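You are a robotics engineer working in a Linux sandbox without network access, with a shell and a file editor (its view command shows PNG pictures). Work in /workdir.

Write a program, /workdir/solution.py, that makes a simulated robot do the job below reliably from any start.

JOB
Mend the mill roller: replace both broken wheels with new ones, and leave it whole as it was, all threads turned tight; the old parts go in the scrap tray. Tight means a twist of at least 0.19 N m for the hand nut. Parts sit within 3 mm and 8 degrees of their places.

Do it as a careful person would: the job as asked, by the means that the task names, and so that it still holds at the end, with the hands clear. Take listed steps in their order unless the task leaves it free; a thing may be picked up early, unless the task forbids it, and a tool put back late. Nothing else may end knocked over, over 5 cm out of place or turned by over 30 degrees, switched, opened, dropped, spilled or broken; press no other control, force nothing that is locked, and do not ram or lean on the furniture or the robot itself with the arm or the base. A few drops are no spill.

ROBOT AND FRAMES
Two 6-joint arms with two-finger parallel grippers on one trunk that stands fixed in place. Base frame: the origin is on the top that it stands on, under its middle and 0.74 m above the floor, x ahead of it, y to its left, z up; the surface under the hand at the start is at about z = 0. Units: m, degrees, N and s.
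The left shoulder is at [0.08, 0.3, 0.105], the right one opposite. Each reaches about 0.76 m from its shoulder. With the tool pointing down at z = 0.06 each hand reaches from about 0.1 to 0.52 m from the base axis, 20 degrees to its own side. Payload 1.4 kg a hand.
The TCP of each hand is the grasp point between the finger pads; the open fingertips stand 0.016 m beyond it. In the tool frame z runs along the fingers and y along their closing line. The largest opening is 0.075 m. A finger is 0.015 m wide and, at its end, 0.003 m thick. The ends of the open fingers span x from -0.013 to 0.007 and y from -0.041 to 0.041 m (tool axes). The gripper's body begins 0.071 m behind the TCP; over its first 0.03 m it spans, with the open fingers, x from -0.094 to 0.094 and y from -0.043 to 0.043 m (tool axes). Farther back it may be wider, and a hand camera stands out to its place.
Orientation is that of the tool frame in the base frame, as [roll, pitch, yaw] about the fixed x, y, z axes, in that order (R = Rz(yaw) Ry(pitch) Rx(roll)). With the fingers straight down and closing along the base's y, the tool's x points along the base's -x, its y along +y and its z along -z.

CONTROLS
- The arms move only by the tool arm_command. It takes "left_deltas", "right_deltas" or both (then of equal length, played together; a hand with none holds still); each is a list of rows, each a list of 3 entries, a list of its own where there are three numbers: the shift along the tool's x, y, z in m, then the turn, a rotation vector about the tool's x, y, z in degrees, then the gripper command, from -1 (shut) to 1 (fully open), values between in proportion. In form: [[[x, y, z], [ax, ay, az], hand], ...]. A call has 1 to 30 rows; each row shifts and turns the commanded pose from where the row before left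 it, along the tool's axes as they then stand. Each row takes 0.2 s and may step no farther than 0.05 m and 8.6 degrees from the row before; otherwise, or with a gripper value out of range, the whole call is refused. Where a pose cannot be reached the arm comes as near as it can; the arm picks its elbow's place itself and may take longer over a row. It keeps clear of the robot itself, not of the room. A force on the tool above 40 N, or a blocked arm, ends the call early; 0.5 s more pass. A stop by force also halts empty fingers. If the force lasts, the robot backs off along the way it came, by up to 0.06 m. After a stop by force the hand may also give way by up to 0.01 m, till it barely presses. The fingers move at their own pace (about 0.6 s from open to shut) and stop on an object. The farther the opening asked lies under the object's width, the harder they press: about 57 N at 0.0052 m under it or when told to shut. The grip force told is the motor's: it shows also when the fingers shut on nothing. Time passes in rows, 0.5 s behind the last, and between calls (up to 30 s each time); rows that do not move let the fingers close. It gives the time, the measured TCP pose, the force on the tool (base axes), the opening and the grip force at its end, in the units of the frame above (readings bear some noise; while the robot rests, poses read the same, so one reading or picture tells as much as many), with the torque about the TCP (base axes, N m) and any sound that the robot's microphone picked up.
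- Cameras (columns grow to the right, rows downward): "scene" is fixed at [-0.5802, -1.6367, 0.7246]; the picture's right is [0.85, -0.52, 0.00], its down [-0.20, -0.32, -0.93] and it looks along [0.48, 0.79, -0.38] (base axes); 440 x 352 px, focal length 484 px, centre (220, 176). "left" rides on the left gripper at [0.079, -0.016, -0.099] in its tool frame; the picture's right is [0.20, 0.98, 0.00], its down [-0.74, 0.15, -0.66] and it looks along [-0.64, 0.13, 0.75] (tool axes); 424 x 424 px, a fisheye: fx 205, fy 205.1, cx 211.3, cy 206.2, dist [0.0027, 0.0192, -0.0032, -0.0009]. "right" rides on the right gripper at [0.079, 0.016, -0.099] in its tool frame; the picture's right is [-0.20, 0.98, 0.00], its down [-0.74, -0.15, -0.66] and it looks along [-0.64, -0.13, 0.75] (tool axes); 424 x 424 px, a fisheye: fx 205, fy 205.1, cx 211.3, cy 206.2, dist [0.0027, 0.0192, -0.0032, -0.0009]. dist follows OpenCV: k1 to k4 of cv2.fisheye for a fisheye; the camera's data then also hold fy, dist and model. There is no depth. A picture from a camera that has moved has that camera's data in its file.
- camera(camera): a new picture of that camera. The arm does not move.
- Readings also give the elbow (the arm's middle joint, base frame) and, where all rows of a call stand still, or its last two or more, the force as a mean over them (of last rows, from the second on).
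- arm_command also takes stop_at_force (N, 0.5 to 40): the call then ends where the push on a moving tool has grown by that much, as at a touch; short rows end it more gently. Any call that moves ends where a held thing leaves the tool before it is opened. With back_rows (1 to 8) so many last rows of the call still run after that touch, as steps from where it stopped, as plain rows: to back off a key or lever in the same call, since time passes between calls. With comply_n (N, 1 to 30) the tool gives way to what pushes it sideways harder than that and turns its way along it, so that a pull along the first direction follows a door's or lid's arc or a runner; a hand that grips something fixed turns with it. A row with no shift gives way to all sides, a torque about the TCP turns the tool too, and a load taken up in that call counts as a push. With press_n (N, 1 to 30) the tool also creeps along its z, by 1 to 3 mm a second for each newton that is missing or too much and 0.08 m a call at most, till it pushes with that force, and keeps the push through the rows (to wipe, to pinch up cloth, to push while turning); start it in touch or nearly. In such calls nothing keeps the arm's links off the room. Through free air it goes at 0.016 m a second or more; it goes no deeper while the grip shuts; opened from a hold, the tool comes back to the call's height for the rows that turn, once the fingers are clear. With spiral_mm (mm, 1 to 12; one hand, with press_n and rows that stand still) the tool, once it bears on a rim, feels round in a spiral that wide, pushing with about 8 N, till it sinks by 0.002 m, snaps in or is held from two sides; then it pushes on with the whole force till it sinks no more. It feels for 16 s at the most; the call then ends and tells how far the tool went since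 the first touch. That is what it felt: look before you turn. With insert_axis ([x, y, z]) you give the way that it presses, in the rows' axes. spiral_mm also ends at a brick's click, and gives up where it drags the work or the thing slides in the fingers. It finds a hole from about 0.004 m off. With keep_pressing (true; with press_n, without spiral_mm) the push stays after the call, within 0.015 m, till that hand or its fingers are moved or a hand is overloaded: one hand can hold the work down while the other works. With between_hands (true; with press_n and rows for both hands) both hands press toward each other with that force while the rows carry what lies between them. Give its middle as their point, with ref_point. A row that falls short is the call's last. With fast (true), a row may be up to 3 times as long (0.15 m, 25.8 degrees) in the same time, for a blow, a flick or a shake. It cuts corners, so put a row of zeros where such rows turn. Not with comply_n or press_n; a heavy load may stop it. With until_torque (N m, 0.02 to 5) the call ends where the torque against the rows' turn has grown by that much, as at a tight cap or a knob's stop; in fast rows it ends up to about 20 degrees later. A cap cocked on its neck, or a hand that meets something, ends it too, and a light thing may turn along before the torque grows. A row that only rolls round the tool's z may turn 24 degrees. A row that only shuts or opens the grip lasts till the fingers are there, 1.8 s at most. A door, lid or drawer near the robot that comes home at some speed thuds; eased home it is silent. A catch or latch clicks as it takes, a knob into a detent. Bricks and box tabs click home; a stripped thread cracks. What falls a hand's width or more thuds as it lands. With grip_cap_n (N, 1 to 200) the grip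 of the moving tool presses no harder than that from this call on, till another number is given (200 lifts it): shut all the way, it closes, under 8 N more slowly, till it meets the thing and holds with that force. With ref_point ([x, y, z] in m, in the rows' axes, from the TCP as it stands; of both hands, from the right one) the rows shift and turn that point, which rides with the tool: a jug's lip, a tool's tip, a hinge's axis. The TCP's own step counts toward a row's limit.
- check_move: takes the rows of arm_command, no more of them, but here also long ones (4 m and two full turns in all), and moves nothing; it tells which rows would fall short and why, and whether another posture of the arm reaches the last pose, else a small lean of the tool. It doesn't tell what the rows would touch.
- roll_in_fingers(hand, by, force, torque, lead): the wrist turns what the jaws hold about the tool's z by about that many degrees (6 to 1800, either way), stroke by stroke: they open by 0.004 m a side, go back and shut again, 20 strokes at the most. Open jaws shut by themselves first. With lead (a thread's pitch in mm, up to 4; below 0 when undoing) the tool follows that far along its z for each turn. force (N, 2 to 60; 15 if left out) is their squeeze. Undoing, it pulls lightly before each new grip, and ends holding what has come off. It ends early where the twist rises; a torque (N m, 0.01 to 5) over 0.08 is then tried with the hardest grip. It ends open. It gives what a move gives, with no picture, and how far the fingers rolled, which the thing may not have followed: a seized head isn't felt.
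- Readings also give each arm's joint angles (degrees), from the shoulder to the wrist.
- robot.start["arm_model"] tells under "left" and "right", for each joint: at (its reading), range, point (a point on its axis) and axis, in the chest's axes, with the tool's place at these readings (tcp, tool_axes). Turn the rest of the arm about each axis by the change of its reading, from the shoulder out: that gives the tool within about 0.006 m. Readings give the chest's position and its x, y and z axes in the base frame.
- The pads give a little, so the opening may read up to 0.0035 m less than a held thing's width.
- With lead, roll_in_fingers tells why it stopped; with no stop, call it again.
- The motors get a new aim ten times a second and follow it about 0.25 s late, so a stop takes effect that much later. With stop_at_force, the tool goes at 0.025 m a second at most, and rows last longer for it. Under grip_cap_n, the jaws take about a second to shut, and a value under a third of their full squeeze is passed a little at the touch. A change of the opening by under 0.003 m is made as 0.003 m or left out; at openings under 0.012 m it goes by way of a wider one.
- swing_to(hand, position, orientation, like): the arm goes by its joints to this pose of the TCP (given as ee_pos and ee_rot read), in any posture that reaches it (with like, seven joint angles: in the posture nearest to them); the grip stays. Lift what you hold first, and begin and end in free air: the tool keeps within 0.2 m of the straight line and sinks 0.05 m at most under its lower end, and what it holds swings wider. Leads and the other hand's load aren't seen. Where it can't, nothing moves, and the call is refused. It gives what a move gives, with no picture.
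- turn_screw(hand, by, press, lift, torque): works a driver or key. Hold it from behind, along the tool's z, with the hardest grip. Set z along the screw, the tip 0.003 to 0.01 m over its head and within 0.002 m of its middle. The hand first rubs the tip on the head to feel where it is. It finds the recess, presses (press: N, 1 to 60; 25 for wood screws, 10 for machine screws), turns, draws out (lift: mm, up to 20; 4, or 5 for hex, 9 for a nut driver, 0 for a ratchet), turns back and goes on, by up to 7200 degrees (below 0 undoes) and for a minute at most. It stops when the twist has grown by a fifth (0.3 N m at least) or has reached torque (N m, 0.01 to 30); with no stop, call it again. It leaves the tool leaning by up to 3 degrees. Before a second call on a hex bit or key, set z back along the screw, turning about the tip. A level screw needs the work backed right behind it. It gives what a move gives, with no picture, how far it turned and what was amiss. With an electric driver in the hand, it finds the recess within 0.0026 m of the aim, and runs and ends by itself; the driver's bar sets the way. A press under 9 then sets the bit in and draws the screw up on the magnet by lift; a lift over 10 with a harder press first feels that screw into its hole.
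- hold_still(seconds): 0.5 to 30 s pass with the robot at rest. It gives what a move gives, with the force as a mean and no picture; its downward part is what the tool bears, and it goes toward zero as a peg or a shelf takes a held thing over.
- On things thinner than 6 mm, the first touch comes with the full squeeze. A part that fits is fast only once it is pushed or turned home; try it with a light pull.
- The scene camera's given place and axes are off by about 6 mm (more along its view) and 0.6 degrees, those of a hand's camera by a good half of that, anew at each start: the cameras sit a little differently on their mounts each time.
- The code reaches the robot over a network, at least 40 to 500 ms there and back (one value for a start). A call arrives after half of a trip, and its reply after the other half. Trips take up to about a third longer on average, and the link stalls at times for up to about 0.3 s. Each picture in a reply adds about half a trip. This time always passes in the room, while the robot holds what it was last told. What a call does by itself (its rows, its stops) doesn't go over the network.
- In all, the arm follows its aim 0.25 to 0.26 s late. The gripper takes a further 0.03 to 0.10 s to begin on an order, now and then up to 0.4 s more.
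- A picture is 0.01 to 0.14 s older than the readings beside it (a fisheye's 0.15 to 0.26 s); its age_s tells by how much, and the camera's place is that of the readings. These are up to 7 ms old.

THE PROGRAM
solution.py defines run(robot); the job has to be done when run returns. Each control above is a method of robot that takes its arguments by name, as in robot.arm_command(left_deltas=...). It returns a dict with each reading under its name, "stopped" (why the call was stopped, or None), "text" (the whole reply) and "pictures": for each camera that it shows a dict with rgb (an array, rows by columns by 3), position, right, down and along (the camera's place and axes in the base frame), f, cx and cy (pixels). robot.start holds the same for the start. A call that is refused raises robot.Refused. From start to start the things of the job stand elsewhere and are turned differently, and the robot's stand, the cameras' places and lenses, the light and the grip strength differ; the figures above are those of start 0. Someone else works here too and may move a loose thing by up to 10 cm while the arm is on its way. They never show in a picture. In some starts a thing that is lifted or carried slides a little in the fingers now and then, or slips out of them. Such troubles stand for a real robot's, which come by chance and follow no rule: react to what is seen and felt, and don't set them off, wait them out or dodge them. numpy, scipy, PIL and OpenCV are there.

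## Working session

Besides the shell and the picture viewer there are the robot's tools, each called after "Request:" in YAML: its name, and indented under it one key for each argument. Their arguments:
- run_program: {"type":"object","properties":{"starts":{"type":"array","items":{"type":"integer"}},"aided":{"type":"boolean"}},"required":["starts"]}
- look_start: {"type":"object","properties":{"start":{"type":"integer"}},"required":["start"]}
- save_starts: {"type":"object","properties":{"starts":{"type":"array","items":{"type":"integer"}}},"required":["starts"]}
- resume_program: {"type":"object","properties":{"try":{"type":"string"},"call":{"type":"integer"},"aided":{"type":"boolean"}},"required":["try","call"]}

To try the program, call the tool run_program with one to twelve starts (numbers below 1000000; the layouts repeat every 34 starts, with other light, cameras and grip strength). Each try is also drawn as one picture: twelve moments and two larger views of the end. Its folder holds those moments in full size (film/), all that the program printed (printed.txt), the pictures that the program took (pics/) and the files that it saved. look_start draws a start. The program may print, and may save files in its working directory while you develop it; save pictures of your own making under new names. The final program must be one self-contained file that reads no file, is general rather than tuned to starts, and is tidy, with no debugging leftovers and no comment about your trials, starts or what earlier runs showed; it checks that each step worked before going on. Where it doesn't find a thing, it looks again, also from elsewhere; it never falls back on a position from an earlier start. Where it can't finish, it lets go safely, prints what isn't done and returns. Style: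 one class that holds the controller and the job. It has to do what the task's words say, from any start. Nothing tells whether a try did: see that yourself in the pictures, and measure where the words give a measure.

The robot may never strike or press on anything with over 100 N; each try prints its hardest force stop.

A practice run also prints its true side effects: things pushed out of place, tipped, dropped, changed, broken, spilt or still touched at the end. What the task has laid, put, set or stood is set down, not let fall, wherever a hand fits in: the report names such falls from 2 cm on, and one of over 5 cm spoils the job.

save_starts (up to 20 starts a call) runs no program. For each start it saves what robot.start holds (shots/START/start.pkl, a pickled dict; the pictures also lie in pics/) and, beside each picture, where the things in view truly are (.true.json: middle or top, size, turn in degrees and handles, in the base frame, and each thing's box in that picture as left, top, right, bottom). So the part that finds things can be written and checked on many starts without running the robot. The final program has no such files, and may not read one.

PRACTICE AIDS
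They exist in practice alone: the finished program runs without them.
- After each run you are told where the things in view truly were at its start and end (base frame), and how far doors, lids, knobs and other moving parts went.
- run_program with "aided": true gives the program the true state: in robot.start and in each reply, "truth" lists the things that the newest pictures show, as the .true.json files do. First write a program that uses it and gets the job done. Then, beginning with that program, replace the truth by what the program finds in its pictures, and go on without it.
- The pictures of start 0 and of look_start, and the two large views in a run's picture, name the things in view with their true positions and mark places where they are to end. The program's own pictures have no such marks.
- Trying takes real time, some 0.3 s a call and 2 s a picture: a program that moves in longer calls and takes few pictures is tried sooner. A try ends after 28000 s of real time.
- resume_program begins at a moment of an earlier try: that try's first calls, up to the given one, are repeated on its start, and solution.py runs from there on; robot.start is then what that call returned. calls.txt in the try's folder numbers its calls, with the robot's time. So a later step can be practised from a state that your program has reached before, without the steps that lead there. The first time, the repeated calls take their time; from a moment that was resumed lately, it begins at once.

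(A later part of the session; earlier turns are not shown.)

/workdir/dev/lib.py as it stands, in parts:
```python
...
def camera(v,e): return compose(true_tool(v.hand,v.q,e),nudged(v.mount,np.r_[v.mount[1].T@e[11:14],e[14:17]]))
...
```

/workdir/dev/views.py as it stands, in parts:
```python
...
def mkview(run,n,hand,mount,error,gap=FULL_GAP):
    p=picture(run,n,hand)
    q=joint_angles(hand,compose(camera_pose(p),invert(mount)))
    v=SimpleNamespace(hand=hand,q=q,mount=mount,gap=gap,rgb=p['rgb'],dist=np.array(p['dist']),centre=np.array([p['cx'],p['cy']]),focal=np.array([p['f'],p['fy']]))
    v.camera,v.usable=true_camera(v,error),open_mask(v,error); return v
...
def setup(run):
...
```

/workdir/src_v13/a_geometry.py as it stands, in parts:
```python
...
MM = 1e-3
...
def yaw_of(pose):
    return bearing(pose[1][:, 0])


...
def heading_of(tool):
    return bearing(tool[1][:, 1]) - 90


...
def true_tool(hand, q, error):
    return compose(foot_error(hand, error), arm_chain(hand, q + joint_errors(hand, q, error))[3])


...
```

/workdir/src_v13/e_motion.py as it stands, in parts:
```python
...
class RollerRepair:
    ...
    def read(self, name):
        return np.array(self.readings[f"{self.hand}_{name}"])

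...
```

View /workdir/pics/m.png

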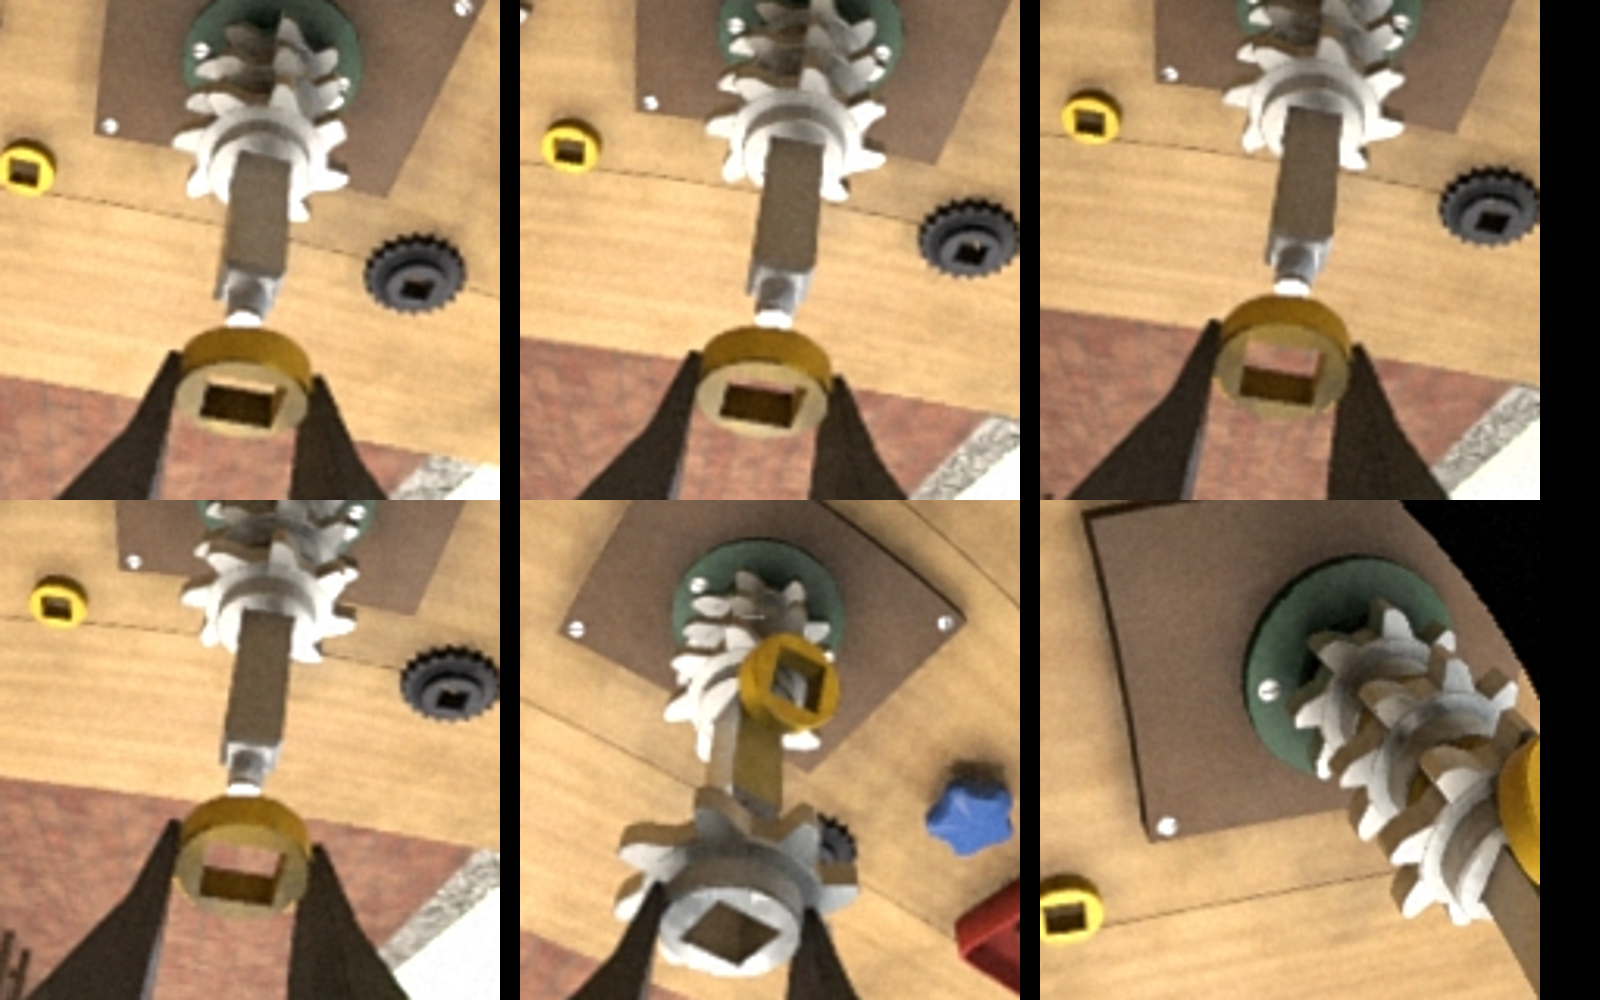

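```bash
cd /workdir && cat src/c_models.py src/cc_colours.py; cat dev/views.py dev/harness.py
```

```text
# ---------------------------------------------------------------- outlines of the things

BRIGHTER = np.array([0.65, 0.6, 0.3])
LESS_GREEN = np.array([1.0, -0.7, 0.0])
LESS_BLUE = np.array([0.6, 0.2, -0.8])
LESS_PALE = np.array([0.1, -0.2, -0.95])
LESS_YELLOW = np.array([-0.3, -0.45, 0.85])
ANY_CHANGE = np.zeros(3)

PLATE = (0.07, 0.055, 0.012)
FLANGE = (0.036, 0.016)
BORE = 0.0167
NUT_SEAT = 0.1485
ROLLER_TOP = 0.176
SHAFT_TOP = 0.148
STUD_TOP = 0.158
PITCH = 0.0015
# The radius and top of the shaft, and of the spacers and the wheels that stay on it.
BARE_ROLLER = ((0.012, STUD_TOP), (0.016, 0.08), (0.029, 0.061))
TRAY = (0.08, 0.06, 0.03)
TRAY_FLOOR = 0.004
HOPPER = (0.132, 0.143)
WHEEL = SimpleNamespace(height=0.017, disc=0.0073, hub=0.0158,
                        tooth=[(21.0, -19.9), (26.8, -7.1), (28.7, -0.6), (28.8, 5.5), (21.0, 9.3)])
SPACER = SimpleNamespace(height=0.0094, radius=0.0147)
GEAR = SimpleNamespace(height=0.0147, disc=0.0091, tooth=[(25.6, -4.5), (28.1, -1.4), (28.2, 2.7), (25.7, 6.0)])
NUT = SimpleNamespace(mean_radius=0.0212, wave=0.00267, lobes=(0.0157, 0.0261),
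                      middle=0.0203, stem=0.0117, insert=0.0072)


def ring(radius, count):
    angles = np.linspace(0, 2 * np.pi, count, endpoint=False)
    radial = np.stack([np.cos(angles), np.sin(angles), 0 * angles], 1)
    return radius * radial, np.cross(UP, radial)


def polyline(corners, counts, margin=0.1):
    """Points and tangents along the stretches between consecutive corners."""
    points, tangents = [], []
    for a, b, count in zip(corners[:-1], corners[1:], counts):
        shares = np.linspace(margin, 1 - margin, count) if count > 1 else np.full(count, 0.5)
        points.append(a + shares[:, None] * (b - a))
        tangents.append(np.tile((b - a) / np.linalg.norm(b - a), (count, 1)))
    return np.concatenate(points), np.concatenate(tangents)


def rectangle(half_x, half_y, count, margin=0.1):
    corners = np.array([[1, -1, 0], [1, 1, 0], [-1, 1, 0], [-1, -1, 0], [1, -1, 0]]) * [half_x, half_y, 0]
    return polyline(corners, [count] * 4, margin)


def facing(eye, points, tangents):
    """Whether the wall under a counter-clockwise contour is turned toward the eye."""
    return ((eye - points) * np.cross(tangents, UP)).sum(1) > 0


def on_near_side(eye, points):
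    return ((eye - points)[:, :2] * points[:, :2]).sum(1) > 0


def silhouette(eye, points, tangents, bottom, top):
    """The outline of an upright prism: its foot where it faces the eye, else its top."""
    return points + np.where(facing(eye, points, tangents), bottom, top)[:, None] * UP


def behind(eye, points, radius, bottom, top, centre=(0.0, 0.0)):
    """Whether an upright cylinder stands between the eye and each point."""
    start, way = points[:, :2] - centre, eye - points
    rise = np.where(np.abs(way[:, 2]) < 1e-6, 1e-6, way[:, 2])
    ends = np.sort(np.clip((np.array([[bottom], [top]]) - points[:, 2]) / rise, 0, 1), axis=0)
    nearest = np.clip(-(start * way[:, :2]).sum(1) / ((way[:, :2] ** 2).sum(1) + 1e-12), *ends)
    return (ends[1] > ends[0]) & (np.linalg.norm(start + nearest[:, None] * way[:, :2], axis=1) < radius)


def finger_outline(eye):
    groups = []
    for side in (-1, 1):
        points, tangents = polyline((FINGER + [0, FULL_GAP / 2, 0]) * [1, side, 1], (16, 2, 1, 7, 12))
        groups.append(edges(points, -side * tangents, BRIGHTER, points[:, 2] > -0.032 - (points[:, 0] > 0)))
    return joined(*groups)


def stand_outline(eye, pile_top=ROLLER_TOP):
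    """The base plate and the green flange on it."""
    points, tangents = rectangle(*PLATE[:2], 24, 0.04)
    points = silhouette(eye, points, tangents, 0, PLATE[2])
    plate = edges(points, tangents, BRIGHTER, ~behind(eye, points, 0.031, 0.02, pile_top), "plate")
    points, tangents = ring(FLANGE[0], 48)
    points = silhouette(eye, points, tangents, PLATE[2], FLANGE[1])
    return joined(plate, edges(points, tangents, LESS_GREEN, ~behind(eye, points, 0.031, 0.02, pile_top), "flange"))


def knob_contour():
    angles = np.linspace(0, 2 * np.pi, 80, endpoint=False)
    points = ring(1.0, 80)[0] * (NUT.mean_radius + NUT.wave * np.cos(5 * angles))[:, None]
    tangents = np.roll(points, -1, 0) - np.roll(points, 1, 0)
    return points, tangents / np.linalg.norm(tangents, axis=1, keepdims=True)


def nut_outline(eye):
    """The five-lobed knob, with its foot at the origin and a lobe along x."""
    points, tangents = knob_contour()
    return edges(silhouette(eye, points, tangents, *NUT.lobes), tangents, LESS_BLUE,
                 facing(eye, points, tangents) == on_near_side(eye, points), "nut")


def prism_outline(eye, points, tangents, ends, hiders):
    """The outline of a blue prism seen from any side, where no cylinder (radius, bottom, top) overlaps it."""
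    walls = facing(eye, points, tangents)
    lines = [(points + end * UP, tangents * np.sign(eye[2] - end), walls != (side * (eye[2] - end) > 0))
             for end, side in zip(ends, (-1, 1))]
    lines += [(points + height * UP, np.outer(2 * walls - 1, UP), walls != np.roll(walls, -1))
              for height in np.linspace(*ends, 7)[1:-1]]
    groups = []
    for spots, along, keep in lines:
        overlapped = np.any([behind(eye, 2 * spots - eye, *hider) for hider in hiders], 0)
        groups.append(edges(spots, along, LESS_BLUE, keep & ~overlapped))
    return joined(*groups)


def tilted_nut_outline(eye, tilt, height):
    """The nut tilted about y, with the middle of its knob at this height over the origin."""
    axes = about_y(tilt) @ about_z(180)
    foot = height * UP - NUT.middle * axes[:, 2]
    eye = (eye - foot) @ axes
    # The knob's edge is rounded, so it looks the thinner the more its face is turned to the eye.
    steepness = abs(eye[2] - NUT.middle) / np.linalg.norm(eye - NUT.middle * UP)
    rim = NUT.middle + np.array([-0.003, 0.003]) * (1 + math.sqrt((1 - steepness) / (1 + steepness)))
    knob, tangents = knob_contour()
    insert, along = ring(NUT.insert, 16)
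    outline = joined(prism_outline(eye, 1.04 * knob, tangents, rim, [(NUT.stem, 0, NUT.middle), (0.018, *rim)]),
                     prism_outline(eye, *ring(NUT.stem, 36), (0, rim[0]), [(NUT.mean_radius, *rim)]),
                     edges(insert, -along, -LESS_BLUE, eye[2] < -0.3 * np.linalg.norm(eye)))
    return edges(foot + outline.points @ axes.T, outline.tangents @ axes.T, outline.contrast)


def toothed(tooth, count, samples):
    """The contour of count teeth, each given by its corners as (radius in mm, angle)."""
    corners = [about_z(angle + 360 * k / count)[:, 0] * radius * MM for k in range(count) for radius, angle in tooth]
    return polyline(np.array(corners + corners[:1]), samples * count, 0.25)


def bore_outline(height, contrast, samples=7):
    points, tangents = rectangle(BORE / 2, BORE / 2, samples, 0.15)
    return edges(points + height * UP, -tangents, contrast)


def wheel_outline(eye, contrast=LESS_PALE):
    """The top faces of a crusher wheel; its shiny sides take the colour of the table."""
    points, tangents = toothed(WHEEL.tooth, 8, [2, 2, 1, 3, 3])
    points = points + WHEEL.disc * UP
    teeth = edges(points, tangents, contrast, ~behind(eye, points, WHEEL.hub + MM, 0, WHEEL.height))
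    return joined(teeth, bore_outline(WHEEL.height, contrast))


def close_wheel_outline(eye):
    points, tangents = toothed(WHEEL.tooth, 8, [2, 2, 1, 3, 3])
    hub, along = ring(WHEEL.hub, 36)
    return joined(wheel_outline(eye, ANY_CHANGE),
                  edges(points, tangents, ANY_CHANGE, on_near_side(eye, points) & facing(eye, points, tangents)),
                  edges(hub + WHEEL.height * UP, along, ANY_CHANGE, ~facing(eye, hub, along)))


def upturned_wheel_outline(eye):
    points, tangents = toothed([(radius, -angle) for radius, angle in WHEEL.tooth[::-1]], 8, [3, 1, 2, 2, 3])
    return joined(edges(points + WHEEL.height * UP, tangents, LESS_PALE), bore_outline(WHEEL.height, LESS_PALE))


def broken_wheel_outline(eye):
    """Some of its teeth are missing, but its bore looks the same whichever side is up."""
    return bore_outline(WHEEL.height, ANY_CHANGE, 10)


def spacer_outline(eye, contrast=LESS_YELLOW):
    points, tangents = ring(SPACER.radius, 48)
    return joined(edges(silhouette(eye, points, tangents, 0, SPACER.height), tangents, contrast),
                  bore_outline(SPACER.height, contrast))


def gear_outline(eye, contrast=BRIGHTER, raised=0.0):
    points, tangents = toothed(GEAR.tooth, 20, [1, 1, 1, 1])
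    outer = facing(eye, points, tangents) == on_near_side(eye, points)
    return joined(edges(silhouette(eye, points, tangents, raised, raised + GEAR.disc), tangents, contrast, outer),
                  bore_outline(GEAR.height, ANY_CHANGE))


# ---------------------------------------------------------------- colours and kinds of parts

def log_colours(view):
    """Per pixel the logarithms of red/green, blue/green and green."""
    rgb = cv2.GaussianBlur(view.rgb.astype(np.float32), (0, 0), 0.8) + 8
    return np.log(np.dstack([rgb[..., 0] / rgb[..., 1], rgb[..., 2] / rgb[..., 1], rgb[..., 1]]))


def wood_colour(views, error):
    """The colour of the table top, which fills most of what the camera sees steeply below it."""
    steep = [sight_lines(view, true_camera(view, error), all_pixels(view))[..., 2] < -0.7 for view in views]
    seen = np.concatenate([log_colours(view)[lens_mask(view) & mask] for view, mask in zip(views, steep)])
    colour = np.array([0.2, -0.37])
    for tolerance in (0.35, 0.2, 0.1):
        near = np.linalg.norm(seen[:, :2] - colour, axis=1) < tolerance
        colour = np.median(seen[near, :2], axis=0) if near.any() else colour
    return colour


def tints(view, wood):
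    """The picture's colours relative to the table top's, which only looks paler where it is overexposed."""
    tint = log_colours(view) - [*wood, 0]
    glare = (view.rgb[..., 1] > 245) & (view.rgb[..., 2] < 215)
    tint[glare, :2] = tint[glare, :2].clip((0, -math.inf), 0)
    table = lens_mask(view) & (np.abs(tint[..., :2]) < 0.06).all(-1)
    return tint - [0, 0, np.median(tint[table, 2]) if table.any() else 5.0]


def is_table(tint):
    red, blue, bright = np.moveaxis(tint, -1, 0)
    return (blue < 0.11) & (red - blue - 0.2 * np.maximum(bright, -0.3) < 0.19) & (red > -0.25)


def is_blue(tint):
    return tint[..., 1] - tint[..., 0] > 0.85


def is_red(tint):
    return tint[..., 0] > 0.4


def is_silver(tint):
    return (tint[..., 1] > 0.13) & (tint[..., 0] < 0.03) & (tint[..., 2] > -0.55) & ~is_blue(tint)


def is_yellow(tint):
    return (tint[..., 1] < -0.3) & (tint[..., 0] < 0.1)


def is_black(tint):
    return (tint[..., 2] < -0.6) & (tint[..., 1] > 0.1) & (tint[..., 0] < 0.05) & ~is_blue(tint)


def is_rusty(tint):
    return (tint[..., 0] > 0.12) & (tint[..., 0] < 0.35) & (tint[..., 2] < -0.4) & (tint[..., 1] < 0.12)


def new_kind(name, colour, outline, close_outline, radius, height, width, grip, teeth, period=90, on_ledge=False,
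             slack=0.004, room=0.015, tilt=0, middle=None, upturned=None):
    """outline: on the table; close_outline: before any background; width: where it is held, give or take slack;
    room: how much wider the fingers come down round it; grip: the fingertips' height above its foot;
    period: its symmetry; on_ledge: the fingertips rest on something there; upturned: its kind when upside down."""
    return SimpleNamespace(**locals(), opening=min(width + slack + room, FULL_GAP))


def resting_nut(tilt, middle, grip, period):
    """The nut at rest after a fall: tilted so far away from a lobe, with the middle of its knob at this height.

    It may turn in the fingers as they shut, so any width from its height to its breadth will do.
    """
    outline = partial(tilted_nut_outline, tilt=tilt, height=middle)
    return new_kind("hand nut", is_blue, outline, outline, 0.024, middle + 0.024, 0.038, grip, 1, period,
                    on_ledge=grip == 0, slack=0.0133, tilt=tilt, middle=middle)


UPTURNED_WHEEL = new_kind("new wheel", is_silver, upturned_wheel_outline, None,
                          0.029, 0.017, 0.0555, 0.007, 8, tilt=180, middle=0.0133)
UPTURNED_GEAR = new_kind("gear", is_black, partial(gear_outline, raised=GEAR.height - GEAR.disc), None,
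                         0.0285, 0.015, 0.0552, 0.005, 20, tilt=180, middle=0.01)
NEW_WHEEL = new_kind("new wheel", is_silver, wheel_outline, close_wheel_outline,
                     0.029, 0.017, 0.0305, WHEEL.disc, 8, on_ledge=True, room=0.007, upturned=UPTURNED_WHEEL)
OLD_WHEEL = new_kind("broken wheel", is_rusty, broken_wheel_outline, close_wheel_outline,
                     0.029, 0.017, 0.0305, WHEEL.disc, 8, on_ledge=True)
FALLEN_WHEEL = new_kind("broken wheel", is_rusty, broken_wheel_outline, close_wheel_outline,
                        0.029, 0.017, 0.049, 0.0, 1, on_ledge=True, slack=0.011)
RING = new_kind("spacer", is_yellow, spacer_outline, partial(spacer_outline, contrast=ANY_CHANGE),
                0.015, 0.0098, 0.0285, 0.003, 1)
DRIVE_GEAR = new_kind("gear", is_black, gear_outline, partial(gear_outline, contrast=ANY_CHANGE),
                      0.0285, 0.015, 0.0552, 0.0025, 20, upturned=UPTURNED_GEAR)
HAND_NUT = new_kind("hand nut", is_blue, nut_outline, nut_outline, 0.024, 0.0275, 0.0473, 0.003, 5, period=72)
NUT_ON_SIDE = resting_nut(90, 0.02, 0.016, 360)
# Upright, on its stem and one lobe, on its stem and two lobes, on its side, upside down.
RESTING_NUTS = (resting_nut(0, NUT.middle, 0.003, 72), resting_nut(-46, 0.021, 0.005, 360),
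                resting_nut(55, 0.021, 0.016, 360), NUT_ON_SIDE, resting_nut(180, 0.007, 0.0, 72))
LEANS = range(-35, 45, 5)
TIPPING_LEANS = (-35, 45)
# The parts that come off, from the top down, with the height of each one's seat.
PILE = ((HAND_NUT, NUT_SEAT), (DRIVE_GEAR, 0.133), (RING, 0.123), (OLD_WHEEL, 0.1065),
        (RING, 0.0965), (OLD_WHEEL, 0.08))


def alike_turns(kind):
    """The turns at which a part's teeth look the same, but its square bore doesn't."""
    return np.arange(0, kind.period, 360 / kind.teeth)


def new_part(kind, seat):
    """pose: of its foot, if known; exact: whether that is more than a sighting; hold: its pose in the tool."""
    return SimpleNamespace(kind=kind, upright=kind, seat=seat, pose=None, exact=True, hold=None, last_place=None,
                           times_unseen=0)


def resting_poses(kind, pose, roller):
    """How a part may lie at about this pose: by the roller, it may also lean on the plate or lie on it."""
    local = compose(invert(roller), pose)[0][:2]
    beyond, side = max(zip(np.abs(local) - PLATE[:2], (0, 1)))
    slope = PLATE[2] / (kind.radius + np.clip(beyond, 0, kind.radius))
    tilt = turn(math.degrees(math.asin(slope)) * np.cross(UP, np.sign(local[side]) * roller[1][:, side]))
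    leaning, on_plate = (pose[0] + slope * kind.radius * UP, tilt @ pose[1]), shifted(pose, PLATE[2] * UP)
    return [pose] + [leaning] * int(beyond < kind.radius + 0.008) + [on_plate] * int(beyond < 0.015)


def nut_posture(view, poses):
    """The kind and the pose of the resting nut whose outline fits best near one of these poses."""
    shifts = MM * grid(around(15, 1.5), around(15, 1.5), [0])
    fits = [best_fit(view, kind.outline, poses, shifts, kind.period / 2, (3, 3, 3, 1, 1, 3), (0,))
            for kind in RESTING_NUTS]
    kind, fit = max(zip(RESTING_NUTS, fits), key=lambda option: option[1].good * option[1].share)
    return kind if kind.tilt else HAND_NUT, fit.pose


def disc_posture(view, kind, poses):
    """The kind and the pose of a wheel or gear near one of these poses: upright, unless it clearly isn't."""
    shifts = MM * grid(around(15, 1.2), around(15, 1.2), [0])
    upright, upturned = (best_fit(view, option.outline, poses, shifts, 45, (3, 3, 3, 1, 1, 3), alike_turns(kind))
                         for option in (kind, kind.upturned))
    return (kind.upturned, upturned.pose) if upturned.good > upright.good + 3 else (kind, upright.pose)


def shows_on_shaft(view, wood, kind, pose):
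    """Whether a ring round the shaft, within a part at this pose, is seen to have that part's colour."""
    points = pose[0] + ring(0.0125, 32)[0] + 0.004 * UP
    points = points[~behind(view.camera[0], points, 0.0105, 0, STUD_TOP, pose[0][:2])]
    return kind.colour(sample(tints(view, wood), pixels(view, view.camera, points))).mean() > 0.25


def ways_to_hold(kind, pose, direction):
    """The (cost, heading, lean) of each way to hold a part that lies in this direction from the arm.

    What has fallen over is taken leaning far, to be tipped by leaning the other way; else it can only be moved.
    """
    if kind.tilt:
        tipping = [(0, back, lean) for back, lean in zip((0, 180), TIPPING_LEANS)]
        moving = [(55 + abs(aside) + lean, back + aside, lean)
                  for back in (0, 180) for aside in around(60, 30) for lean in (5, 40)]
        return [(cost, yaw_of(pose) + 180 * (kind.tilt < 0) + lobe + heading, lean)
                for lobe in range(0, 360, min(kind.period, 360 // kind.teeth))
                for cost, heading, lean in tipping + moving]
    step = 36 if kind is HAND_NUT else 6
    first = direction + wrap(yaw_of(pose) - direction, step)
    return [(((lean - 15) / 8) ** 2, heading, lean) for heading in first + around(108, step) for lean in LEANS]


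def grasp(kind, pose, heading, lean):
    """The tool pose that holds a part resting at this pose; the nut's widest place isn't its middle."""
    axes, slant = attitude(heading, lean), math.sin(math.radians(lean))
    along_lobe = math.cos(math.radians(360 / kind.period * (heading - yaw_of(pose))))
    ahead = 0.005 * along_lobe - 0.002 if kind is HAND_NUT else 0.0
    if kind.tilt:
        ahead = 0.007 * (slant - (kind.colour is is_blue) * along_lobe * math.cos(math.radians(kind.tilt)))
    tips = about_z(heading) @ [ahead, 0, kind.grip + FINGER[2, 0] * abs(slant)]
    return compose((pose[0], pose[1] @ about_z(-yaw_of(pose))), (tips - TIP * axes[:, 2], axes))


def tipped(kind, hold, lean):
    """The kind and hold of what has fallen over, once the hand has tipped it back as far as the wrist allows."""
    standing_disc = SimpleNamespace(**{**vars(kind), "tilt": 90, "middle": kind.radius})
    on_edge, swing = (NUT_ON_SIDE, min(abs(kind.tilt), 80)) if kind.colour is is_blue else (standing_disc, 90)
    axes = (attitude(0, lean + swing) if lean < 0 else attitude(180, max(lean - swing, TIPPING_LEANS[0]))).T
    return on_edge, (hold[0] + kind.middle * hold[1][:, 2] - on_edge.middle * axes[:, 2], axes)
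import sys,glob,os,json,pickle
src=''.join(open(f).read() for f in sorted(glob.glob(os.environ.get('SRC','/workdir/src')+'/*.py'))); exec(src)
from PIL import Image
def picture(run,n,hand):
    p=json.load(open(f'{run}/pics/{n:03d}_{hand}.json')); p['rgb']=np.array(Image.open(f'{run}/pics/{n:03d}_{hand}.png').convert('RGB')); return p
def mkview(run,n,hand,mount,error,gap=FULL_GAP):
    p=picture(run,n,hand)
    q=joint_angles(hand,compose(camera_pose(p),invert(mount)))
    v=SimpleNamespace(hand=hand,q=q,mount=mount,gap=gap,rgb=p['rgb'],dist=np.array(p['dist']),centre=np.array([p['cx'],p['cy']]),focal=np.array([p['f'],p['fy']]))
    v.camera,v.usable=true_camera(v,error),open_mask(v,error); return v
def numbers(run,hand): return sorted(int(os.path.basename(f).split('_')[0]) for f in glob.glob(f'{run}/pics/*_{hand}.png'))
def setup(run):
    cache=f'/tmp/cal_{os.path.basename(run)}.pkl'
    if os.path.exists(cache): return pickle.load(open(cache,'rb'))
    hand=max(HANDS,key=lambda h:len(numbers(run,h)))
    import gzip
    for f in sorted(glob.glob('/workdir/runs/061_*/ck_end.pkz')):
        d=pickle.load(gzip.open(f,'rb'))[1]; mount=d['arms'][hand].mount; break
    ns=numbers(run,hand)
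    for first in range(1,6):
        views=[mkview(run,n,hand,mount,0*ERROR_SPREAD) for n in ns[first:first+9]]
        if abs(wrap(heading_of(compose(views[1].camera,invert(mount)))-heading_of(compose(views[0].camera,invert(mount))))-45)>8: continue
        found=calibration([views[i] for i in (0,1,4,3,2,5,6,7,8)])
        if found: break
    out=SimpleNamespace(hand=hand,mount=mount,error=found[0],roller=found[1],wood=wood_colour(views,found[0]))
    pickle.dump(out,open(cache,'wb')); return out


# ---- dev harness
import pickle, os, time
np.set_printoptions(precision=2, suppress=True, linewidth=170)


class Logged:
    def __init__(s, robot, n=0):
        s.r, s.start, s.Refused, s.n, s.log = robot, robot.start, robot.Refused, n, [dict(robot.start)]

    def __getattr__(s, name):
        def f(**k):
            r = getattr(s.r, name)(**k)
            s.n += 1
            d = dict(r); d['call'] = (name, k); d['n'] = s.n
            s.log.append(d)
            return r
        return f


def things(d):
    T = d['truth']
    return T['things'] if isinstance(T, dict) else T


def checkpoint(job, name):
    d = {k: v for k, v in job.__dict__.items() if k != 'robot'}
    pickle.dump((job.robot.n, d), open(f'ck_{name}.pkl', 'wb'))
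    print('ck', name, job.robot.n)


def restore(robot, path):
    n, d = pickle.load(open(path, 'rb'))
    job = RollerRepair.__new__(RollerRepair)
    job.__dict__.update(d)
    job.robot = Logged(robot, n)
    job.robot.log[0] = dict(job.readings)
    return job


def dump(job, **extra):
    pickle.dump(job.robot.log, open('log.pkl', 'wb'))
    pickle.dump(extra, open('extra.pkl', 'wb'))
    checkpoint(job, 'end')


def tell(job, tag=''):
    p, R = job.tool()
    print(tag, 'p', p / MM, 'F', job.read('force'), 'T', job.read('ft_torque'), 'gap %.1f' % (job.read('finger_gap') / MM),
          'g', job.read('grasp_force'), job.readings['stopped'] or '', job.readings.get('sound', '') or '')


def tilt_of(pose):
    return math.degrees(math.acos(np.clip(pose[1][2, 2], -1, 1)))
```

```bash
cd /workdir && cp solution.py final_v13.py && cat > solution.py <<'E'
def run(robot):
    r = robot.camera(camera="left")
    T = r["truth"]
    T = T["things"] if isinstance(T, dict) else T
    for t in T:
        if "spacer" in str(t.get("name", "")) or "shaft" in str(t.get("name", "")):
            print(t)
    print(r["text"][:600])
E
cat src/b_edges.py
```

```text
# ---------------------------------------------------------------- pictures and edge fitting

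def camera_pose(picture):
    axes = np.stack([picture["right"], picture["down"], picture["along"]], 1)
    return np.array(picture["position"]), Rotation.from_matrix(axes).as_matrix()


def true_mount(view, error):
    return nudged(view.mount, np.r_[view.mount[1].T @ error[11:14], error[14:17]])


def true_camera(view, error):
    return compose(true_tool(view.hand, view.q, error), true_mount(view, error))


def project(view, points):
    """Pixels of points given in the camera's axes."""
    radius = np.hypot(points[..., 0], points[..., 1]) + 1e-12
    angle = np.minimum(np.arctan2(radius, points[..., 2]), 1.4)
    bent = angle * np.polyval([*view.dist[::-1], 1.0], angle * angle)
    return view.centre + view.focal * points[..., :2] * (bent / radius)[..., None]


def pixels(view, camera, points):
    return project(view, (points - camera[0]) @ camera[1])


def sight_lines(view, camera, uv):
    offset = (np.asarray(uv, float) - view.centre) / view.focal
    bent = np.linalg.norm(offset, axis=-1, keepdims=True) + 1e-12
    angle = bent
    for _ in range(8):
        angle = bent / np.polyval([*view.dist[::-1], 1.0], angle * angle)
    return np.concatenate([offset / bent * np.sin(angle), np.cos(angle)], -1) @ camera[1].T


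def on_level(view, camera, uv, height):
    ray = sight_lines(view, camera, uv)
    return camera[0] + ray * ((height - camera[0][2]) / np.minimum(ray[..., 2:], -1e-6))


def all_pixels(view):
    return grid(np.arange(view.rgb.shape[0]), np.arange(view.rgb.shape[1]))[:, ::-1].reshape(*view.rgb.shape[:2], 2)


def lens_mask(view):
    uv = all_pixels(view)
    size = np.array(view.rgb.shape[1::-1])
    return (np.linalg.norm(uv - size / 2, axis=-1) < 0.525 * size[0]) & ((uv > 3) & (uv < size - 4)).all(-1)


def open_mask(view, error):
    """The pixels that show the room and not the hand."""
    mount = true_mount(view, error)
    rays = sight_lines(view, mount, all_pixels(view)[::4, ::4])
    hand = np.kron(rays[..., 2] < -0.6 * rays[..., 0], np.ones((4, 4))).astype(np.uint8)
    corners = np.concatenate([FINGER, FINGER * [1, 0, 1], MM * np.array([[-75, 0, -60], [6, 27, -60]])])
    for side in (-1, 1):
        uv = pixels(view, mount, (corners + [0, view.gap / 2, 0]) * [1, side, 1])
        cv2.fillConvexPoly(hand, cv2.convexHull(np.rint(uv).astype(np.int32)), 1)
    return lens_mask(view) & (cv2.dilate(hand, np.ones((5, 5), np.uint8)) == 0)


def sample(image, uv):
    height, width = image.shape[:2]
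    u, v = np.clip(uv[..., 0], 0, width - 1.001), np.clip(uv[..., 1], 0, height - 1.001)
    column, row = u.astype(int), v.astype(int)
    a, b = (u - column)[..., None], (v - row)[..., None]
    return ((image[row, column] * (1 - a) + image[row, column + 1] * a) * (1 - b)
            + (image[row + 1, column] * (1 - a) + image[row + 1, column + 1] * a) * b)


def within(mask, uv):
    column, row = np.rint(uv[..., 0]).astype(int), np.rint(uv[..., 1]).astype(int)
    inside = (column >= 0) & (row >= 0) & (column < mask.shape[1]) & (row < mask.shape[0])
    return inside & mask[row * inside, column * inside]


def edges(points, tangents, contrast, keep=True, tag=""):
    """Edge samples. Outside is to the right of the tangent as the camera sees it; contrast is
    the colour change expected from inside to outside, or zeros for any change."""
    points = np.asarray(points, float)
    keep = np.broadcast_to(keep, len(points))
    return SimpleNamespace(points=points[keep], tangents=np.broadcast_to(tangents, points.shape)[keep],
                           contrast=np.broadcast_to(contrast, points.shape)[keep],
                           tags=np.full(keep.sum(), tag, object))


def joined(*groups):
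    return SimpleNamespace(**{name: np.concatenate([getattr(group, name) for group in groups])
                              for name in ("points", "tangents", "contrast", "tags")})


def edge_pixels(view, camera, outline):
    """Where the edge samples lie in the picture, and their outward normals there."""
    uv = pixels(view, camera, outline.points)
    along = pixels(view, camera, outline.points + 1e-4 * outline.tangents) - uv
    along /= np.linalg.norm(along, axis=1, keepdims=True) + 1e-12
    return uv, along[:, ::-1] * [-1, 1]


def edge_strengths(view, uv, normals, contrast, steps):
    """How strongly the colour changes as expected, at each step along each normal."""
    across = normals[:, ::-1] * [1, -1]
    spots = (uv[:, None, None] + steps[None, :, None, None] * normals[:, None, None]
             + np.array([-0.7, 0, 0.7])[None, None, :, None] * across[:, None, None])
    profile = sample(view.rgb, spots).mean(2)
    slope = 2 * ndimage.gaussian_filter1d(profile, 1.2, axis=1, order=1)
    signed = (slope * contrast[:, None]).sum(-1)
    strength = np.where(contrast.any(1)[:, None], signed, np.linalg.norm(slope, axis=-1))
    return strength / (profile.mean((1, 2))[:, None] + 20)


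def match_edges(view, camera, outline, reach, usable):
    """Finds each edge sample in the picture, within reach pixels of where it is expected."""
    uv, normals = edge_pixels(view, camera, outline)
    shown = within(usable, uv)
    uv, normals = uv[shown], normals[shown]
    steps = np.arange(-reach - 2, reach + 2.01, 0.5)
    strength = edge_strengths(view, uv, normals, outline.contrast[shown], steps)
    score = strength * np.exp(-0.5 * (steps / reach) ** 2)
    score[:, :4] = score[:, -4:] = -1
    rows, best = np.arange(len(uv)), score.argmax(1)
    before, peak, after = strength[rows, best - 1], strength[rows, best], strength[rows, best + 1]
    offset = 0.5 * (before - after) / np.minimum(before - 2 * peak + after, -1e-9)
    found = (np.abs(offset) <= 1) & (peak > 0.025)
    return SimpleNamespace(points=outline.points[shown], normals=normals, tags=outline.tags[shown],
                           uv=uv + (steps[best] + 0.5 * np.clip(offset, -1, 1))[:, None] * normals,
                           weights=found * np.clip(peak / 0.08, 0, 1))


def misfit(view, camera, match):
    return ((pixels(view, camera, match.points) - match.uv) * match.normals).sum(1)


def fit_edges(sights, x, spread, reaches, prior=None):
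    """Adjusts x so that model outlines fall on the pictures' edges.

    A sight is (view, camera, outline, usable): camera(x) is the camera's pose in the model's
    frame, outline(eye) the edges seen from there, usable the pixels that may show them.
    """
    x, spread = np.array(x, float), np.asarray(spread, float)
    prior = x.copy() if prior is None else prior
    for reach in reaches:
        matches = [match_edges(view, camera(x), outline(camera(x)[0]), reach, usable)
                   for view, camera, outline, usable in sights]
        trust = np.concatenate([match.weights for match in matches])

        def misfits(y):
            return np.concatenate([misfit(view, camera(y), match)
                                   for (view, camera, _, _), match in zip(sights, matches)])

        errors = misfits(x)
        slopes = np.stack([misfits(x + step) - errors for step in 0.01 * np.diag(spread)], 1) / 0.01
        step = np.zeros(len(x))
        for scale in (0.6 * reach, 0.4 * reach, 0.25 * reach, 0.2 * reach):
            weights = trust / (1 + ((errors + slopes @ step) / scale) ** 2) / 0.5 ** 2
            stiffness = slopes.T @ (weights[:, None] * slopes) + np.eye(len(x))
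            step = -np.linalg.solve(stiffness, slopes.T @ (weights * errors) + (x - prior) / spread)
        x += step * spread
    errors = misfits(x)
    good = (np.abs(errors) < 0.7) & (trust > 0)
    tags = np.concatenate([match.tags for match in matches])
    return SimpleNamespace(x=x, good=int(good.sum()), share=good.sum() / max(len(good), 1),
                           shares={tag: good[tags == tag].mean() for tag in set(tags)},
                           spread=spread * np.sqrt(np.diag(np.linalg.inv(stiffness))), matches=matches)


def fit_pose(view, camera, outline, pose, spread, usable, reaches=(3, 2, 2)):
    """Refines the pose of one thing in one picture."""
    fit = fit_edges([(view, lambda x: compose(invert(nudged(pose, x)), camera), outline, usable)],
                    np.zeros(6), spread, reaches)
    fit.pose = nudged(pose, fit.x)
    return fit


def search_pose(view, camera, outline, pose, shifts, turns, usable, blur=1.2):
    """Of all these turns about the thing's z and shifts, the pose whose outline fits best."""
    smooth = cv2.GaussianBlur(view.rgb.astype(np.float32), (0, 0), blur)
    level = smooth.mean(2, keepdims=True) + 20
    slopes = np.dstack([np.gradient(smooth, axis=1) / level, np.gradient(smooth, axis=0) / level])
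    results = []
    for angle in turns:
        turned = pose[0], pose[1] @ about_z(angle)
        local = compose(invert(turned), camera)
        model = outline(local[0])
        normals = edge_pixels(view, local, model)[1]
        uv = pixels(view, local, model.points[None] + shifts[:, None])
        found = sample(slopes, uv)
        slope = found[..., :3] * normals[:, :1] + found[..., 3:] * normals[:, 1:]
        strength = np.where(model.contrast.any(1), (slope * model.contrast).sum(-1), np.linalg.norm(slope, axis=-1))
        scores = (np.clip(strength / 0.15, -1, 1) * within(usable, uv)).mean(1)
        results.append((scores.max(), shifted(turned, turned[1] @ shifts[scores.argmax()])))
    return max(results, key=lambda result: result[0])[1]


def best_fit(view, outline, poses, shifts, swing, spread, alike):
    """The best fit of an outline within these shifts and this swing of one of the poses.

    Of the turns at which a part looks alike, the one at which its bore fits too is taken.
    """
    poses = [search_pose(view, view.camera, outline, pose, shifts, around(swing, 3), view.usable) for pose in poses]
    return max((fit_pose(view, view.camera, outline, compose(pose, level_pose((0, 0), angle)), spread, view.usable)
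                for pose in poses for angle in alike), key=lambda fit: fit.good)


def grid(*axes):
    return np.stack(np.meshgrid(*axes, indexing="ij"), -1).reshape(-1, len(axes))


def around(span, step):
    return step * np.arange(-round(span / step), round(span / step) + 1)
```

Request:
resume_program:
  try: "085_start102002"
  call: 312
  aided: true

```text
start 102002: the program ran to its end; ended at 545 s after 1 calls; force stops 0; side effects: am spacer3 is still touched; picture: runs/086_start102002/film.png
truly, at the start (base frame, m): crusher wheel middle [0.194, 0.159, 0.034], turned 45.0 degrees; crusher wheel middle [0.194, 0.159, 0.061], turned 45.0 degrees; crusher wheel middle [0.093, 0.054, 0.009], turned -16.0 degrees; crusher wheel middle [0.235, -0.048, 0.009], turned 17.0 degrees; drive gear middle [0.194, 0.159, 0.141], turned 45.0 degrees; hand nut middle [0.196, 0.158, 0.163], turned 45.0 degrees; broken wheel middle [0.194, 0.159, 0.088], turned 45.0 degrees; broken wheel middle [0.194, 0.159, 0.115], turned 45.0 degrees; scrap top [0.431, 0.346, 0.004], turned 45.0 degrees; scrap tray middle [0.431, 0.346, 0.015], turned 45.0 degrees; leaflet middle [0.248, 0.577, 0.133], turned 30.0 degrees
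truly, at the end (base frame, m): crusher wheel middle [0.195, 0.159, 0.035], turned 45.0 degrees; crusher wheel middle [0.195, 0.159, 0.061], turned 45.0 degrees; crusher wheel middle [0.093, 0.054, 0.009], turned -16.0 degrees; spacer middle [0.192, 0.162, 0.179], turned 47.0 degrees; crusher wheel middle [0.194, 0.159, 0.088], turned 44.0 degrees; spacer middle [0.181, 0.025, 0.005], turned 40.0 degrees; drive gear middle [0.344, 0.162, 0.008], turned 50.0 degrees; hand nut middle [0.311, 0.25, 0.014], turned 8.0 degrees; broken wheel middle [0.413, 0.322, 0.013], turned 109.0 degrees; broken wheel middle [0.461, 0.375, 0.013], turned 115.0 degrees; scrap top [0.431, 0.346, 0.004], turned 45.0 degrees; scrap tray middle [0.431, 0.346, 0.015], turned 45.0 degrees; leaflet middle [0.248, 0.577, 0.133], turned 30.0 degrees
{'name': 'spacer', 'centre': [0.192, 0.162, 0.179], 'size': [0.03, 0.03, 0.01], 'yaw': 47.0, 'tilt': 0, 'foot_top_z': [0.174, 0.184]}
{'name': 'spacer', 'centre': [0.181, 0.025, 0.005], 'size': [0.03, 0.03, 0.01], 'yaw': 40.0, 'tilt': 0, 'foot_top_z': [0.0, 0.01]}
taken
```

Request:
resume_program:
  try: "085_start102002"
  call: 315
  aided: true

```text
start 102002: the program ran to its end; ended at 548 s after 1 calls; force stops 0; side effects: am spacer3 is still touched; picture: runs/087_start102002/film.png
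truly, at the start (base frame, m): crusher wheel middle [0.194, 0.159, 0.034], turned 45.0 degrees; crusher wheel middle [0.194, 0.159, 0.061], turned 45.0 degrees; crusher wheel middle [0.093, 0.054, 0.009], turned -16.0 degrees; crusher wheel middle [0.235, -0.048, 0.009], turned 17.0 degrees; drive gear middle [0.194, 0.159, 0.141], turned 45.0 degrees; hand nut middle [0.196, 0.158, 0.163], turned 45.0 degrees; broken wheel middle [0.194, 0.159, 0.088], turned 45.0 degrees; broken wheel middle [0.194, 0.159, 0.115], turned 45.0 degrees; scrap top [0.431, 0.346, 0.004], turned 45.0 degrees; scrap tray middle [0.431, 0.346, 0.015], turned 45.0 degrees; leaflet middle [0.248, 0.577, 0.133], turned 30.0 degrees
truly, at the end (base frame, m): crusher wheel middle [0.195, 0.159, 0.035], turned 45.0 degrees; crusher wheel middle [0.195, 0.159, 0.061], turned 45.0 degrees; crusher wheel middle [0.093, 0.054, 0.009], turned -16.0 degrees; spacer middle [0.189, 0.164, 0.174], turned 42.0 degrees; crusher wheel middle [0.194, 0.159, 0.088], turned 44.0 degrees; spacer middle [0.181, 0.025, 0.005], turned 40.0 degrees; drive gear middle [0.344, 0.162, 0.008], turned 50.0 degrees; hand nut middle [0.311, 0.25, 0.014], turned 8.0 degrees; broken wheel middle [0.413, 0.322, 0.013], turned 109.0 degrees; broken wheel middle [0.461, 0.375, 0.013], turned 115.0 degrees; scrap top [0.431, 0.346, 0.004], turned 45.0 degrees; scrap tray middle [0.431, 0.346, 0.015], turned 45.0 degrees; leaflet middle [0.248, 0.577, 0.133], turned 30.0 degrees
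{'name': 'spacer', 'centre': [0.189, 0.164, 0.174], 'size': [0.03, 0.03, 0.01], 'yaw': 42.0, 'tilt': 6, 'foot_top_z': [0.167, 0.18]}
{'name': 'spacer', 'centre': [0.181, 0.025, 0.005], 'size': [0.03, 0.03, 0.01], 'yaw': 40.0, 'tilt': 0, 'foot_top_z': [0.0, 0.01]}
taken
```

```bash
cd /workdir && cat > /tmp/a.py <<'E'
exec(open('/workdir/dev/views.py').read())
np.set_printoptions(precision=1, suppress=True, linewidth=170)
run='runs/085_start102002'; S=setup(run)
print(S.hand,'roller',S.roller[0]/MM,yaw_of(S.roller)); print(S.error)
for n in (347,349,356,358,370,372,424):
    v=mkview(run,n,S.hand,S.mount,S.error,0.0285)
    t=true_tool(S.hand,v.q,S.error)
    print(n,'tool',t[0]/MM,'heading',heading_of(t),'lean',math.degrees(math.acos(-t[1][2,2])),'q',v.q)
E
python3 /tmp/a.py; cat src/a_geometry.py
```

```text
left roller [203.6 160.7   0. ] 45.04782303948948
[-0.  -0.5 -0.6 -2.4 -0.1 -3.8  0.   0.   3.2  0.1 -0.5  0.8  1.5 -1.4 -0.1  0.  -0.1 -0.1 -0.  -0.3 -0.4]
347 tool [293.3 340.6  81.9] heading 25.55084965159122 lean 15.499620247307558 q [ -9.3 -10.7 123.9  54.3  95.   19.3]
349 tool [294.6 340.1  46.7] heading 25.163043634114544 lean 19.521483651407355 q [ -9.  -12.3 134.   41.7  95.2  19.2]
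356 tool [198.1 166.6 193.1] heading -42.94248863109772 lean 20.235724865219176 q [ 43.2 -23.4 107.6  77.8  89.8   4.2]
358 tool [195.1 167.7 193.5] heading -47.32080334239458 lean 25.82854291822299 q [ 42.1 -29.  111.5  73.9  86.8  -0.4]
370 tool [194.9 168.1 193.5] heading -47.92171362101949 lean 25.74632365088014 q [ 42.1 -29.  111.5  74.1  86.7  -1. ]
372 tool [187.1 179.3 198.1] heading -48.730557698555224 lean 30.188057248178435 q [ 40.3 -35.3 114.2  73.4  85.2  -3.2]
424 tool [200.7 163.9 190.1] heading -53.67417740482776 lean 15.938841582329994 q [ 43.1 -18.9 105.   80.4  86.7  -6.3]
"""Mend the mill roller: take it apart, scrap the two broken wheels, build it up with new ones.

The arms' readings are some millimetres and degrees off, so each arm is calibrated against what
its hand camera sees, and every grasp and insertion is aimed by fitting part outlines to pictures.
Lengths are in metres and angles in degrees; a pose is a pair (position, rotation matrix).
"""
import heapq
import math
from functools import partial
from types import SimpleNamespace

import cv2
import numpy as np
from scipy import ndimage
from scipy.spatial.transform import Rotation

MM = 1e-3
UP = np.array([0.0, 0.0, 1.0])
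STILL = (np.zeros(3), np.zeros(3))

# The robot.
HANDS = ("left", "right")
INWARD = {"left": -1, "right": 1}
FOOT = {"left": np.array([0.06, 0.3, 0.0]), "right": np.array([0.06, -0.3, 0.0])}
SHOULDER = np.array([0.02, 0.0, 0.105])
UPPER_ARM = np.array([0.0, 0.0, 0.264])
FOREARM = np.array([0.245, 0.0, 0.06])
WRIST = np.array([0.0, 0.0, -0.074])
HAND = np.array([-0.044, 0.0, -0.1663])
HAND_WEIGHT = np.array([-0.044, 0.0, -0.075])
JOINT_YIELD = np.array([1.5, 2.9, 5.0, 20.0])
POINT_DOWN = np.diag([-1.0, 1.0, -1.0])
JOINT_MIN = np.array([-148.0, -88.0, 28.0, -88.0, 2.0, -118.0])
JOINT_MAX = np.array([173.0, 118.0, 175.0, 88.0, 178.0, 118.0])
FULL_GAP = 0.075
TIP = 0.016
FINGER = MM * np.array([[-56.3, 3.0, -40.0], [-6.4, 0.1, 16.0], [6.3, 0.5, 16.0],
                        [6.1, 3.2, 16.0], [6.2, 7.9, -11.0], [6.0, 24.9, -51.4]])
# An arm's errors: six joint zeros, the foot's shift (mm) and tilt, the camera's shift (mm) and turn,
# and how much more than JOINT_YIELD the four loaded joints give.
ERROR_SPREAD = np.r_[0.3, 1.5, 1.5, 2.5, 2.0, 3.0, 1, 1, 3, 1.0, 1.5, 4, 3, 5, [0.25] * 3, [0.25] * 4]


# ---------------------------------------------------------------- poses and arm kinematics

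def turn(vector):
    return Rotation.from_rotvec(vector, degrees=True).as_matrix()


def turn_vector(rotation):
    return Rotation.from_matrix(rotation).as_rotvec(degrees=True)


def about_x(angle):
    c, s = math.cos(math.radians(angle)), math.sin(math.radians(angle))
    return np.array([[1, 0, 0], [0, c, -s], [0, s, c]])


def about_y(angle):
    c, s = math.cos(math.radians(angle)), math.sin(math.radians(angle))
    return np.array([[c, 0, s], [0, 1, 0], [-s, 0, c]])


def about_z(angle):
    c, s = math.cos(math.radians(angle)), math.sin(math.radians(angle))
    return np.array([[c, -s, 0], [s, c, 0], [0, 0, 1]])


def wrap(angle, period=360.0):
    return (angle + period / 2) % period - period / 2


def bearing(vector):
    return math.degrees(math.atan2(vector[1], vector[0]))


def compose(a, b):
    return a[0] + a[1] @ b[0], a[1] @ b[1]


def invert(a):
    return -a[1].T @ a[0], a[1].T


def shifted(pose, shift):
    return pose[0] + shift, pose[1]


def nudged(pose, x):
    """The pose moved by x[:3] (mm) and turned by x[3:], both along its own axes."""
    return compose(pose, (MM * x[:3], turn(x[3:])))


def level_pose(point, yaw=0.0, height=0.0):
    return np.array([point[0], point[1], height]), about_z(yaw)


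def yaw_of(pose):
    return bearing(pose[1][:, 0])


def levelled(pose, height=None):
    return level_pose(pose[0], yaw_of(pose), pose[0][2] if height is None else height)


def heading_of(tool):
    return bearing(tool[1][:, 1]) - 90


def attitude(heading, lean):
    """Fingers down, leaning toward the heading; they close level and across it."""
    return about_z(heading) @ about_y(-lean) @ POINT_DOWN


def arm_chain(hand, q):
    """Shoulder, elbow, wrist and the tool's pose for six joint angles."""
    side = INWARD[hand]
    frame = about_z(side * q[0])
    shoulder = FOOT[hand] + frame @ SHOULDER
    elbow = shoulder + frame @ about_y(q[1]) @ UPPER_ARM
    wrist = elbow + frame @ about_y(q[1] + q[2] - 90) @ FOREARM
    frame = frame @ about_y(q[1] + q[2] + q[3] - 180)
    palm = frame @ about_x(-side * (q[4] - 90)) @ about_z(-side * q[5])
    return shoulder, elbow, wrist, (wrist + frame @ WRIST + palm @ HAND, palm @ POINT_DOWN)


def joint_angles(hand, pose):
    """The elbow-up joint angles for a tool pose; beyond the arm's length, those that stretch toward it."""
    side = INWARD[hand]
    palm = pose[1] @ POINT_DOWN
    centre = pose[0] - palm @ HAND - FOOT[hand]
    swing = bearing(centre)
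    pitch, sway, roll = Rotation.from_matrix(about_z(-swing) @ palm).as_euler("YXZ", degrees=True)
    x, _, z = about_z(-swing) @ centre - about_y(pitch) @ WRIST - SHOULDER
    upper, fore = UPPER_ARM[2], np.linalg.norm(FOREARM)
    cosine = min(max((x * x + z * z - upper ** 2 - fore ** 2) / (2 * upper * fore), -1), 1)
    bend = math.acos(cosine)
    lift = math.degrees(math.atan2(x, z) - math.atan2(fore * math.sin(bend), upper + fore * cosine))
    elbow = math.degrees(bend + math.atan2(FOREARM[2], FOREARM[0]))
    return np.array([side * swing, lift, elbow, pitch + 180 - lift - elbow, 90 - side * sway, -side * roll])


def joint_margin(q):
    """Degrees left to the nearest joint limit."""
    return min((q - JOINT_MIN).min(), (JOINT_MAX - q).min())


def foot_error(hand, error):
    tilt = about_x(error[9]) @ about_y(error[10])
    return FOOT[hand] - tilt @ FOOT[hand] + MM * error[6:9], tilt


def joint_errors(hand, q, error):
    """True minus read joint angles: the zeros are off, and the joints yield to the arm's weight."""
    shoulder, elbow, wrist, (tcp, axes) = arm_chain(hand, q)
    outward, sideways, _ = about_z(INWARD[hand] * q[0]).T
    palm = tcp + axes @ HAND_WEIGHT
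    loads = np.array([(palm + 0.6 * wrist + elbow - 2.6 * shoulder) @ outward,
                      (palm + 0.6 * wrist - 1.6 * elbow) @ outward,
                      (palm - wrist) @ outward, (palm - wrist) @ sideways * INWARD[hand]])
    return error[:6] + np.r_[0, JOINT_YIELD * (1 + error[17:21]) * loads, 0]


def true_tool(hand, q, error):
    return compose(foot_error(hand, error), arm_chain(hand, q + joint_errors(hand, q, error))[3])


def motor_angles(hand, pose, error):
    """The joint readings at which the tool truly has this pose."""
    q = joint_angles(hand, compose(invert(foot_error(hand, error)), pose))
    return q - joint_errors(hand, q - joint_errors(hand, q, error), error)


def azimuth(hand, point):
    return bearing(point - FOOT[hand])


def sweep(hand, start, goal, stride):
    """The poses after start on the way to goal; azimuth, reach and attitude change evenly."""
    first, last = azimuth(hand, start[0]), azimuth(hand, goal[0])
    a, b = swung(start, FOOT[hand], -first), swung(goal, FOOT[hand], -last)
    spin = turn_vector(a[1].T @ b[1])
    arc = math.radians(last - first) * (max(a[0][0], b[0][0]) - FOOT[hand][0])
    length = math.hypot(np.linalg.norm(b[0] - a[0]), arc)
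    angle = np.linalg.norm(a[1] @ spin + (last - first) * UP)
    count = max(1, math.ceil(max(length / stride, angle / 7.5)))
    return [swung((a[0] + share * (b[0] - a[0]), a[1] @ turn(share * spin)), FOOT[hand], first + share * (last - first))
            for share in np.arange(1, count + 1) / count]


def apart(a, b):
    """Distance and angle between two poses."""
    return np.linalg.norm(a[0] - b[0]), np.linalg.norm(turn_vector(a[1].T @ b[1]))


def swung(pose, centre, angle):
    """The pose turned about the vertical through centre."""
    return centre + about_z(angle) @ (pose[0] - centre), about_z(angle) @ pose[1]
```

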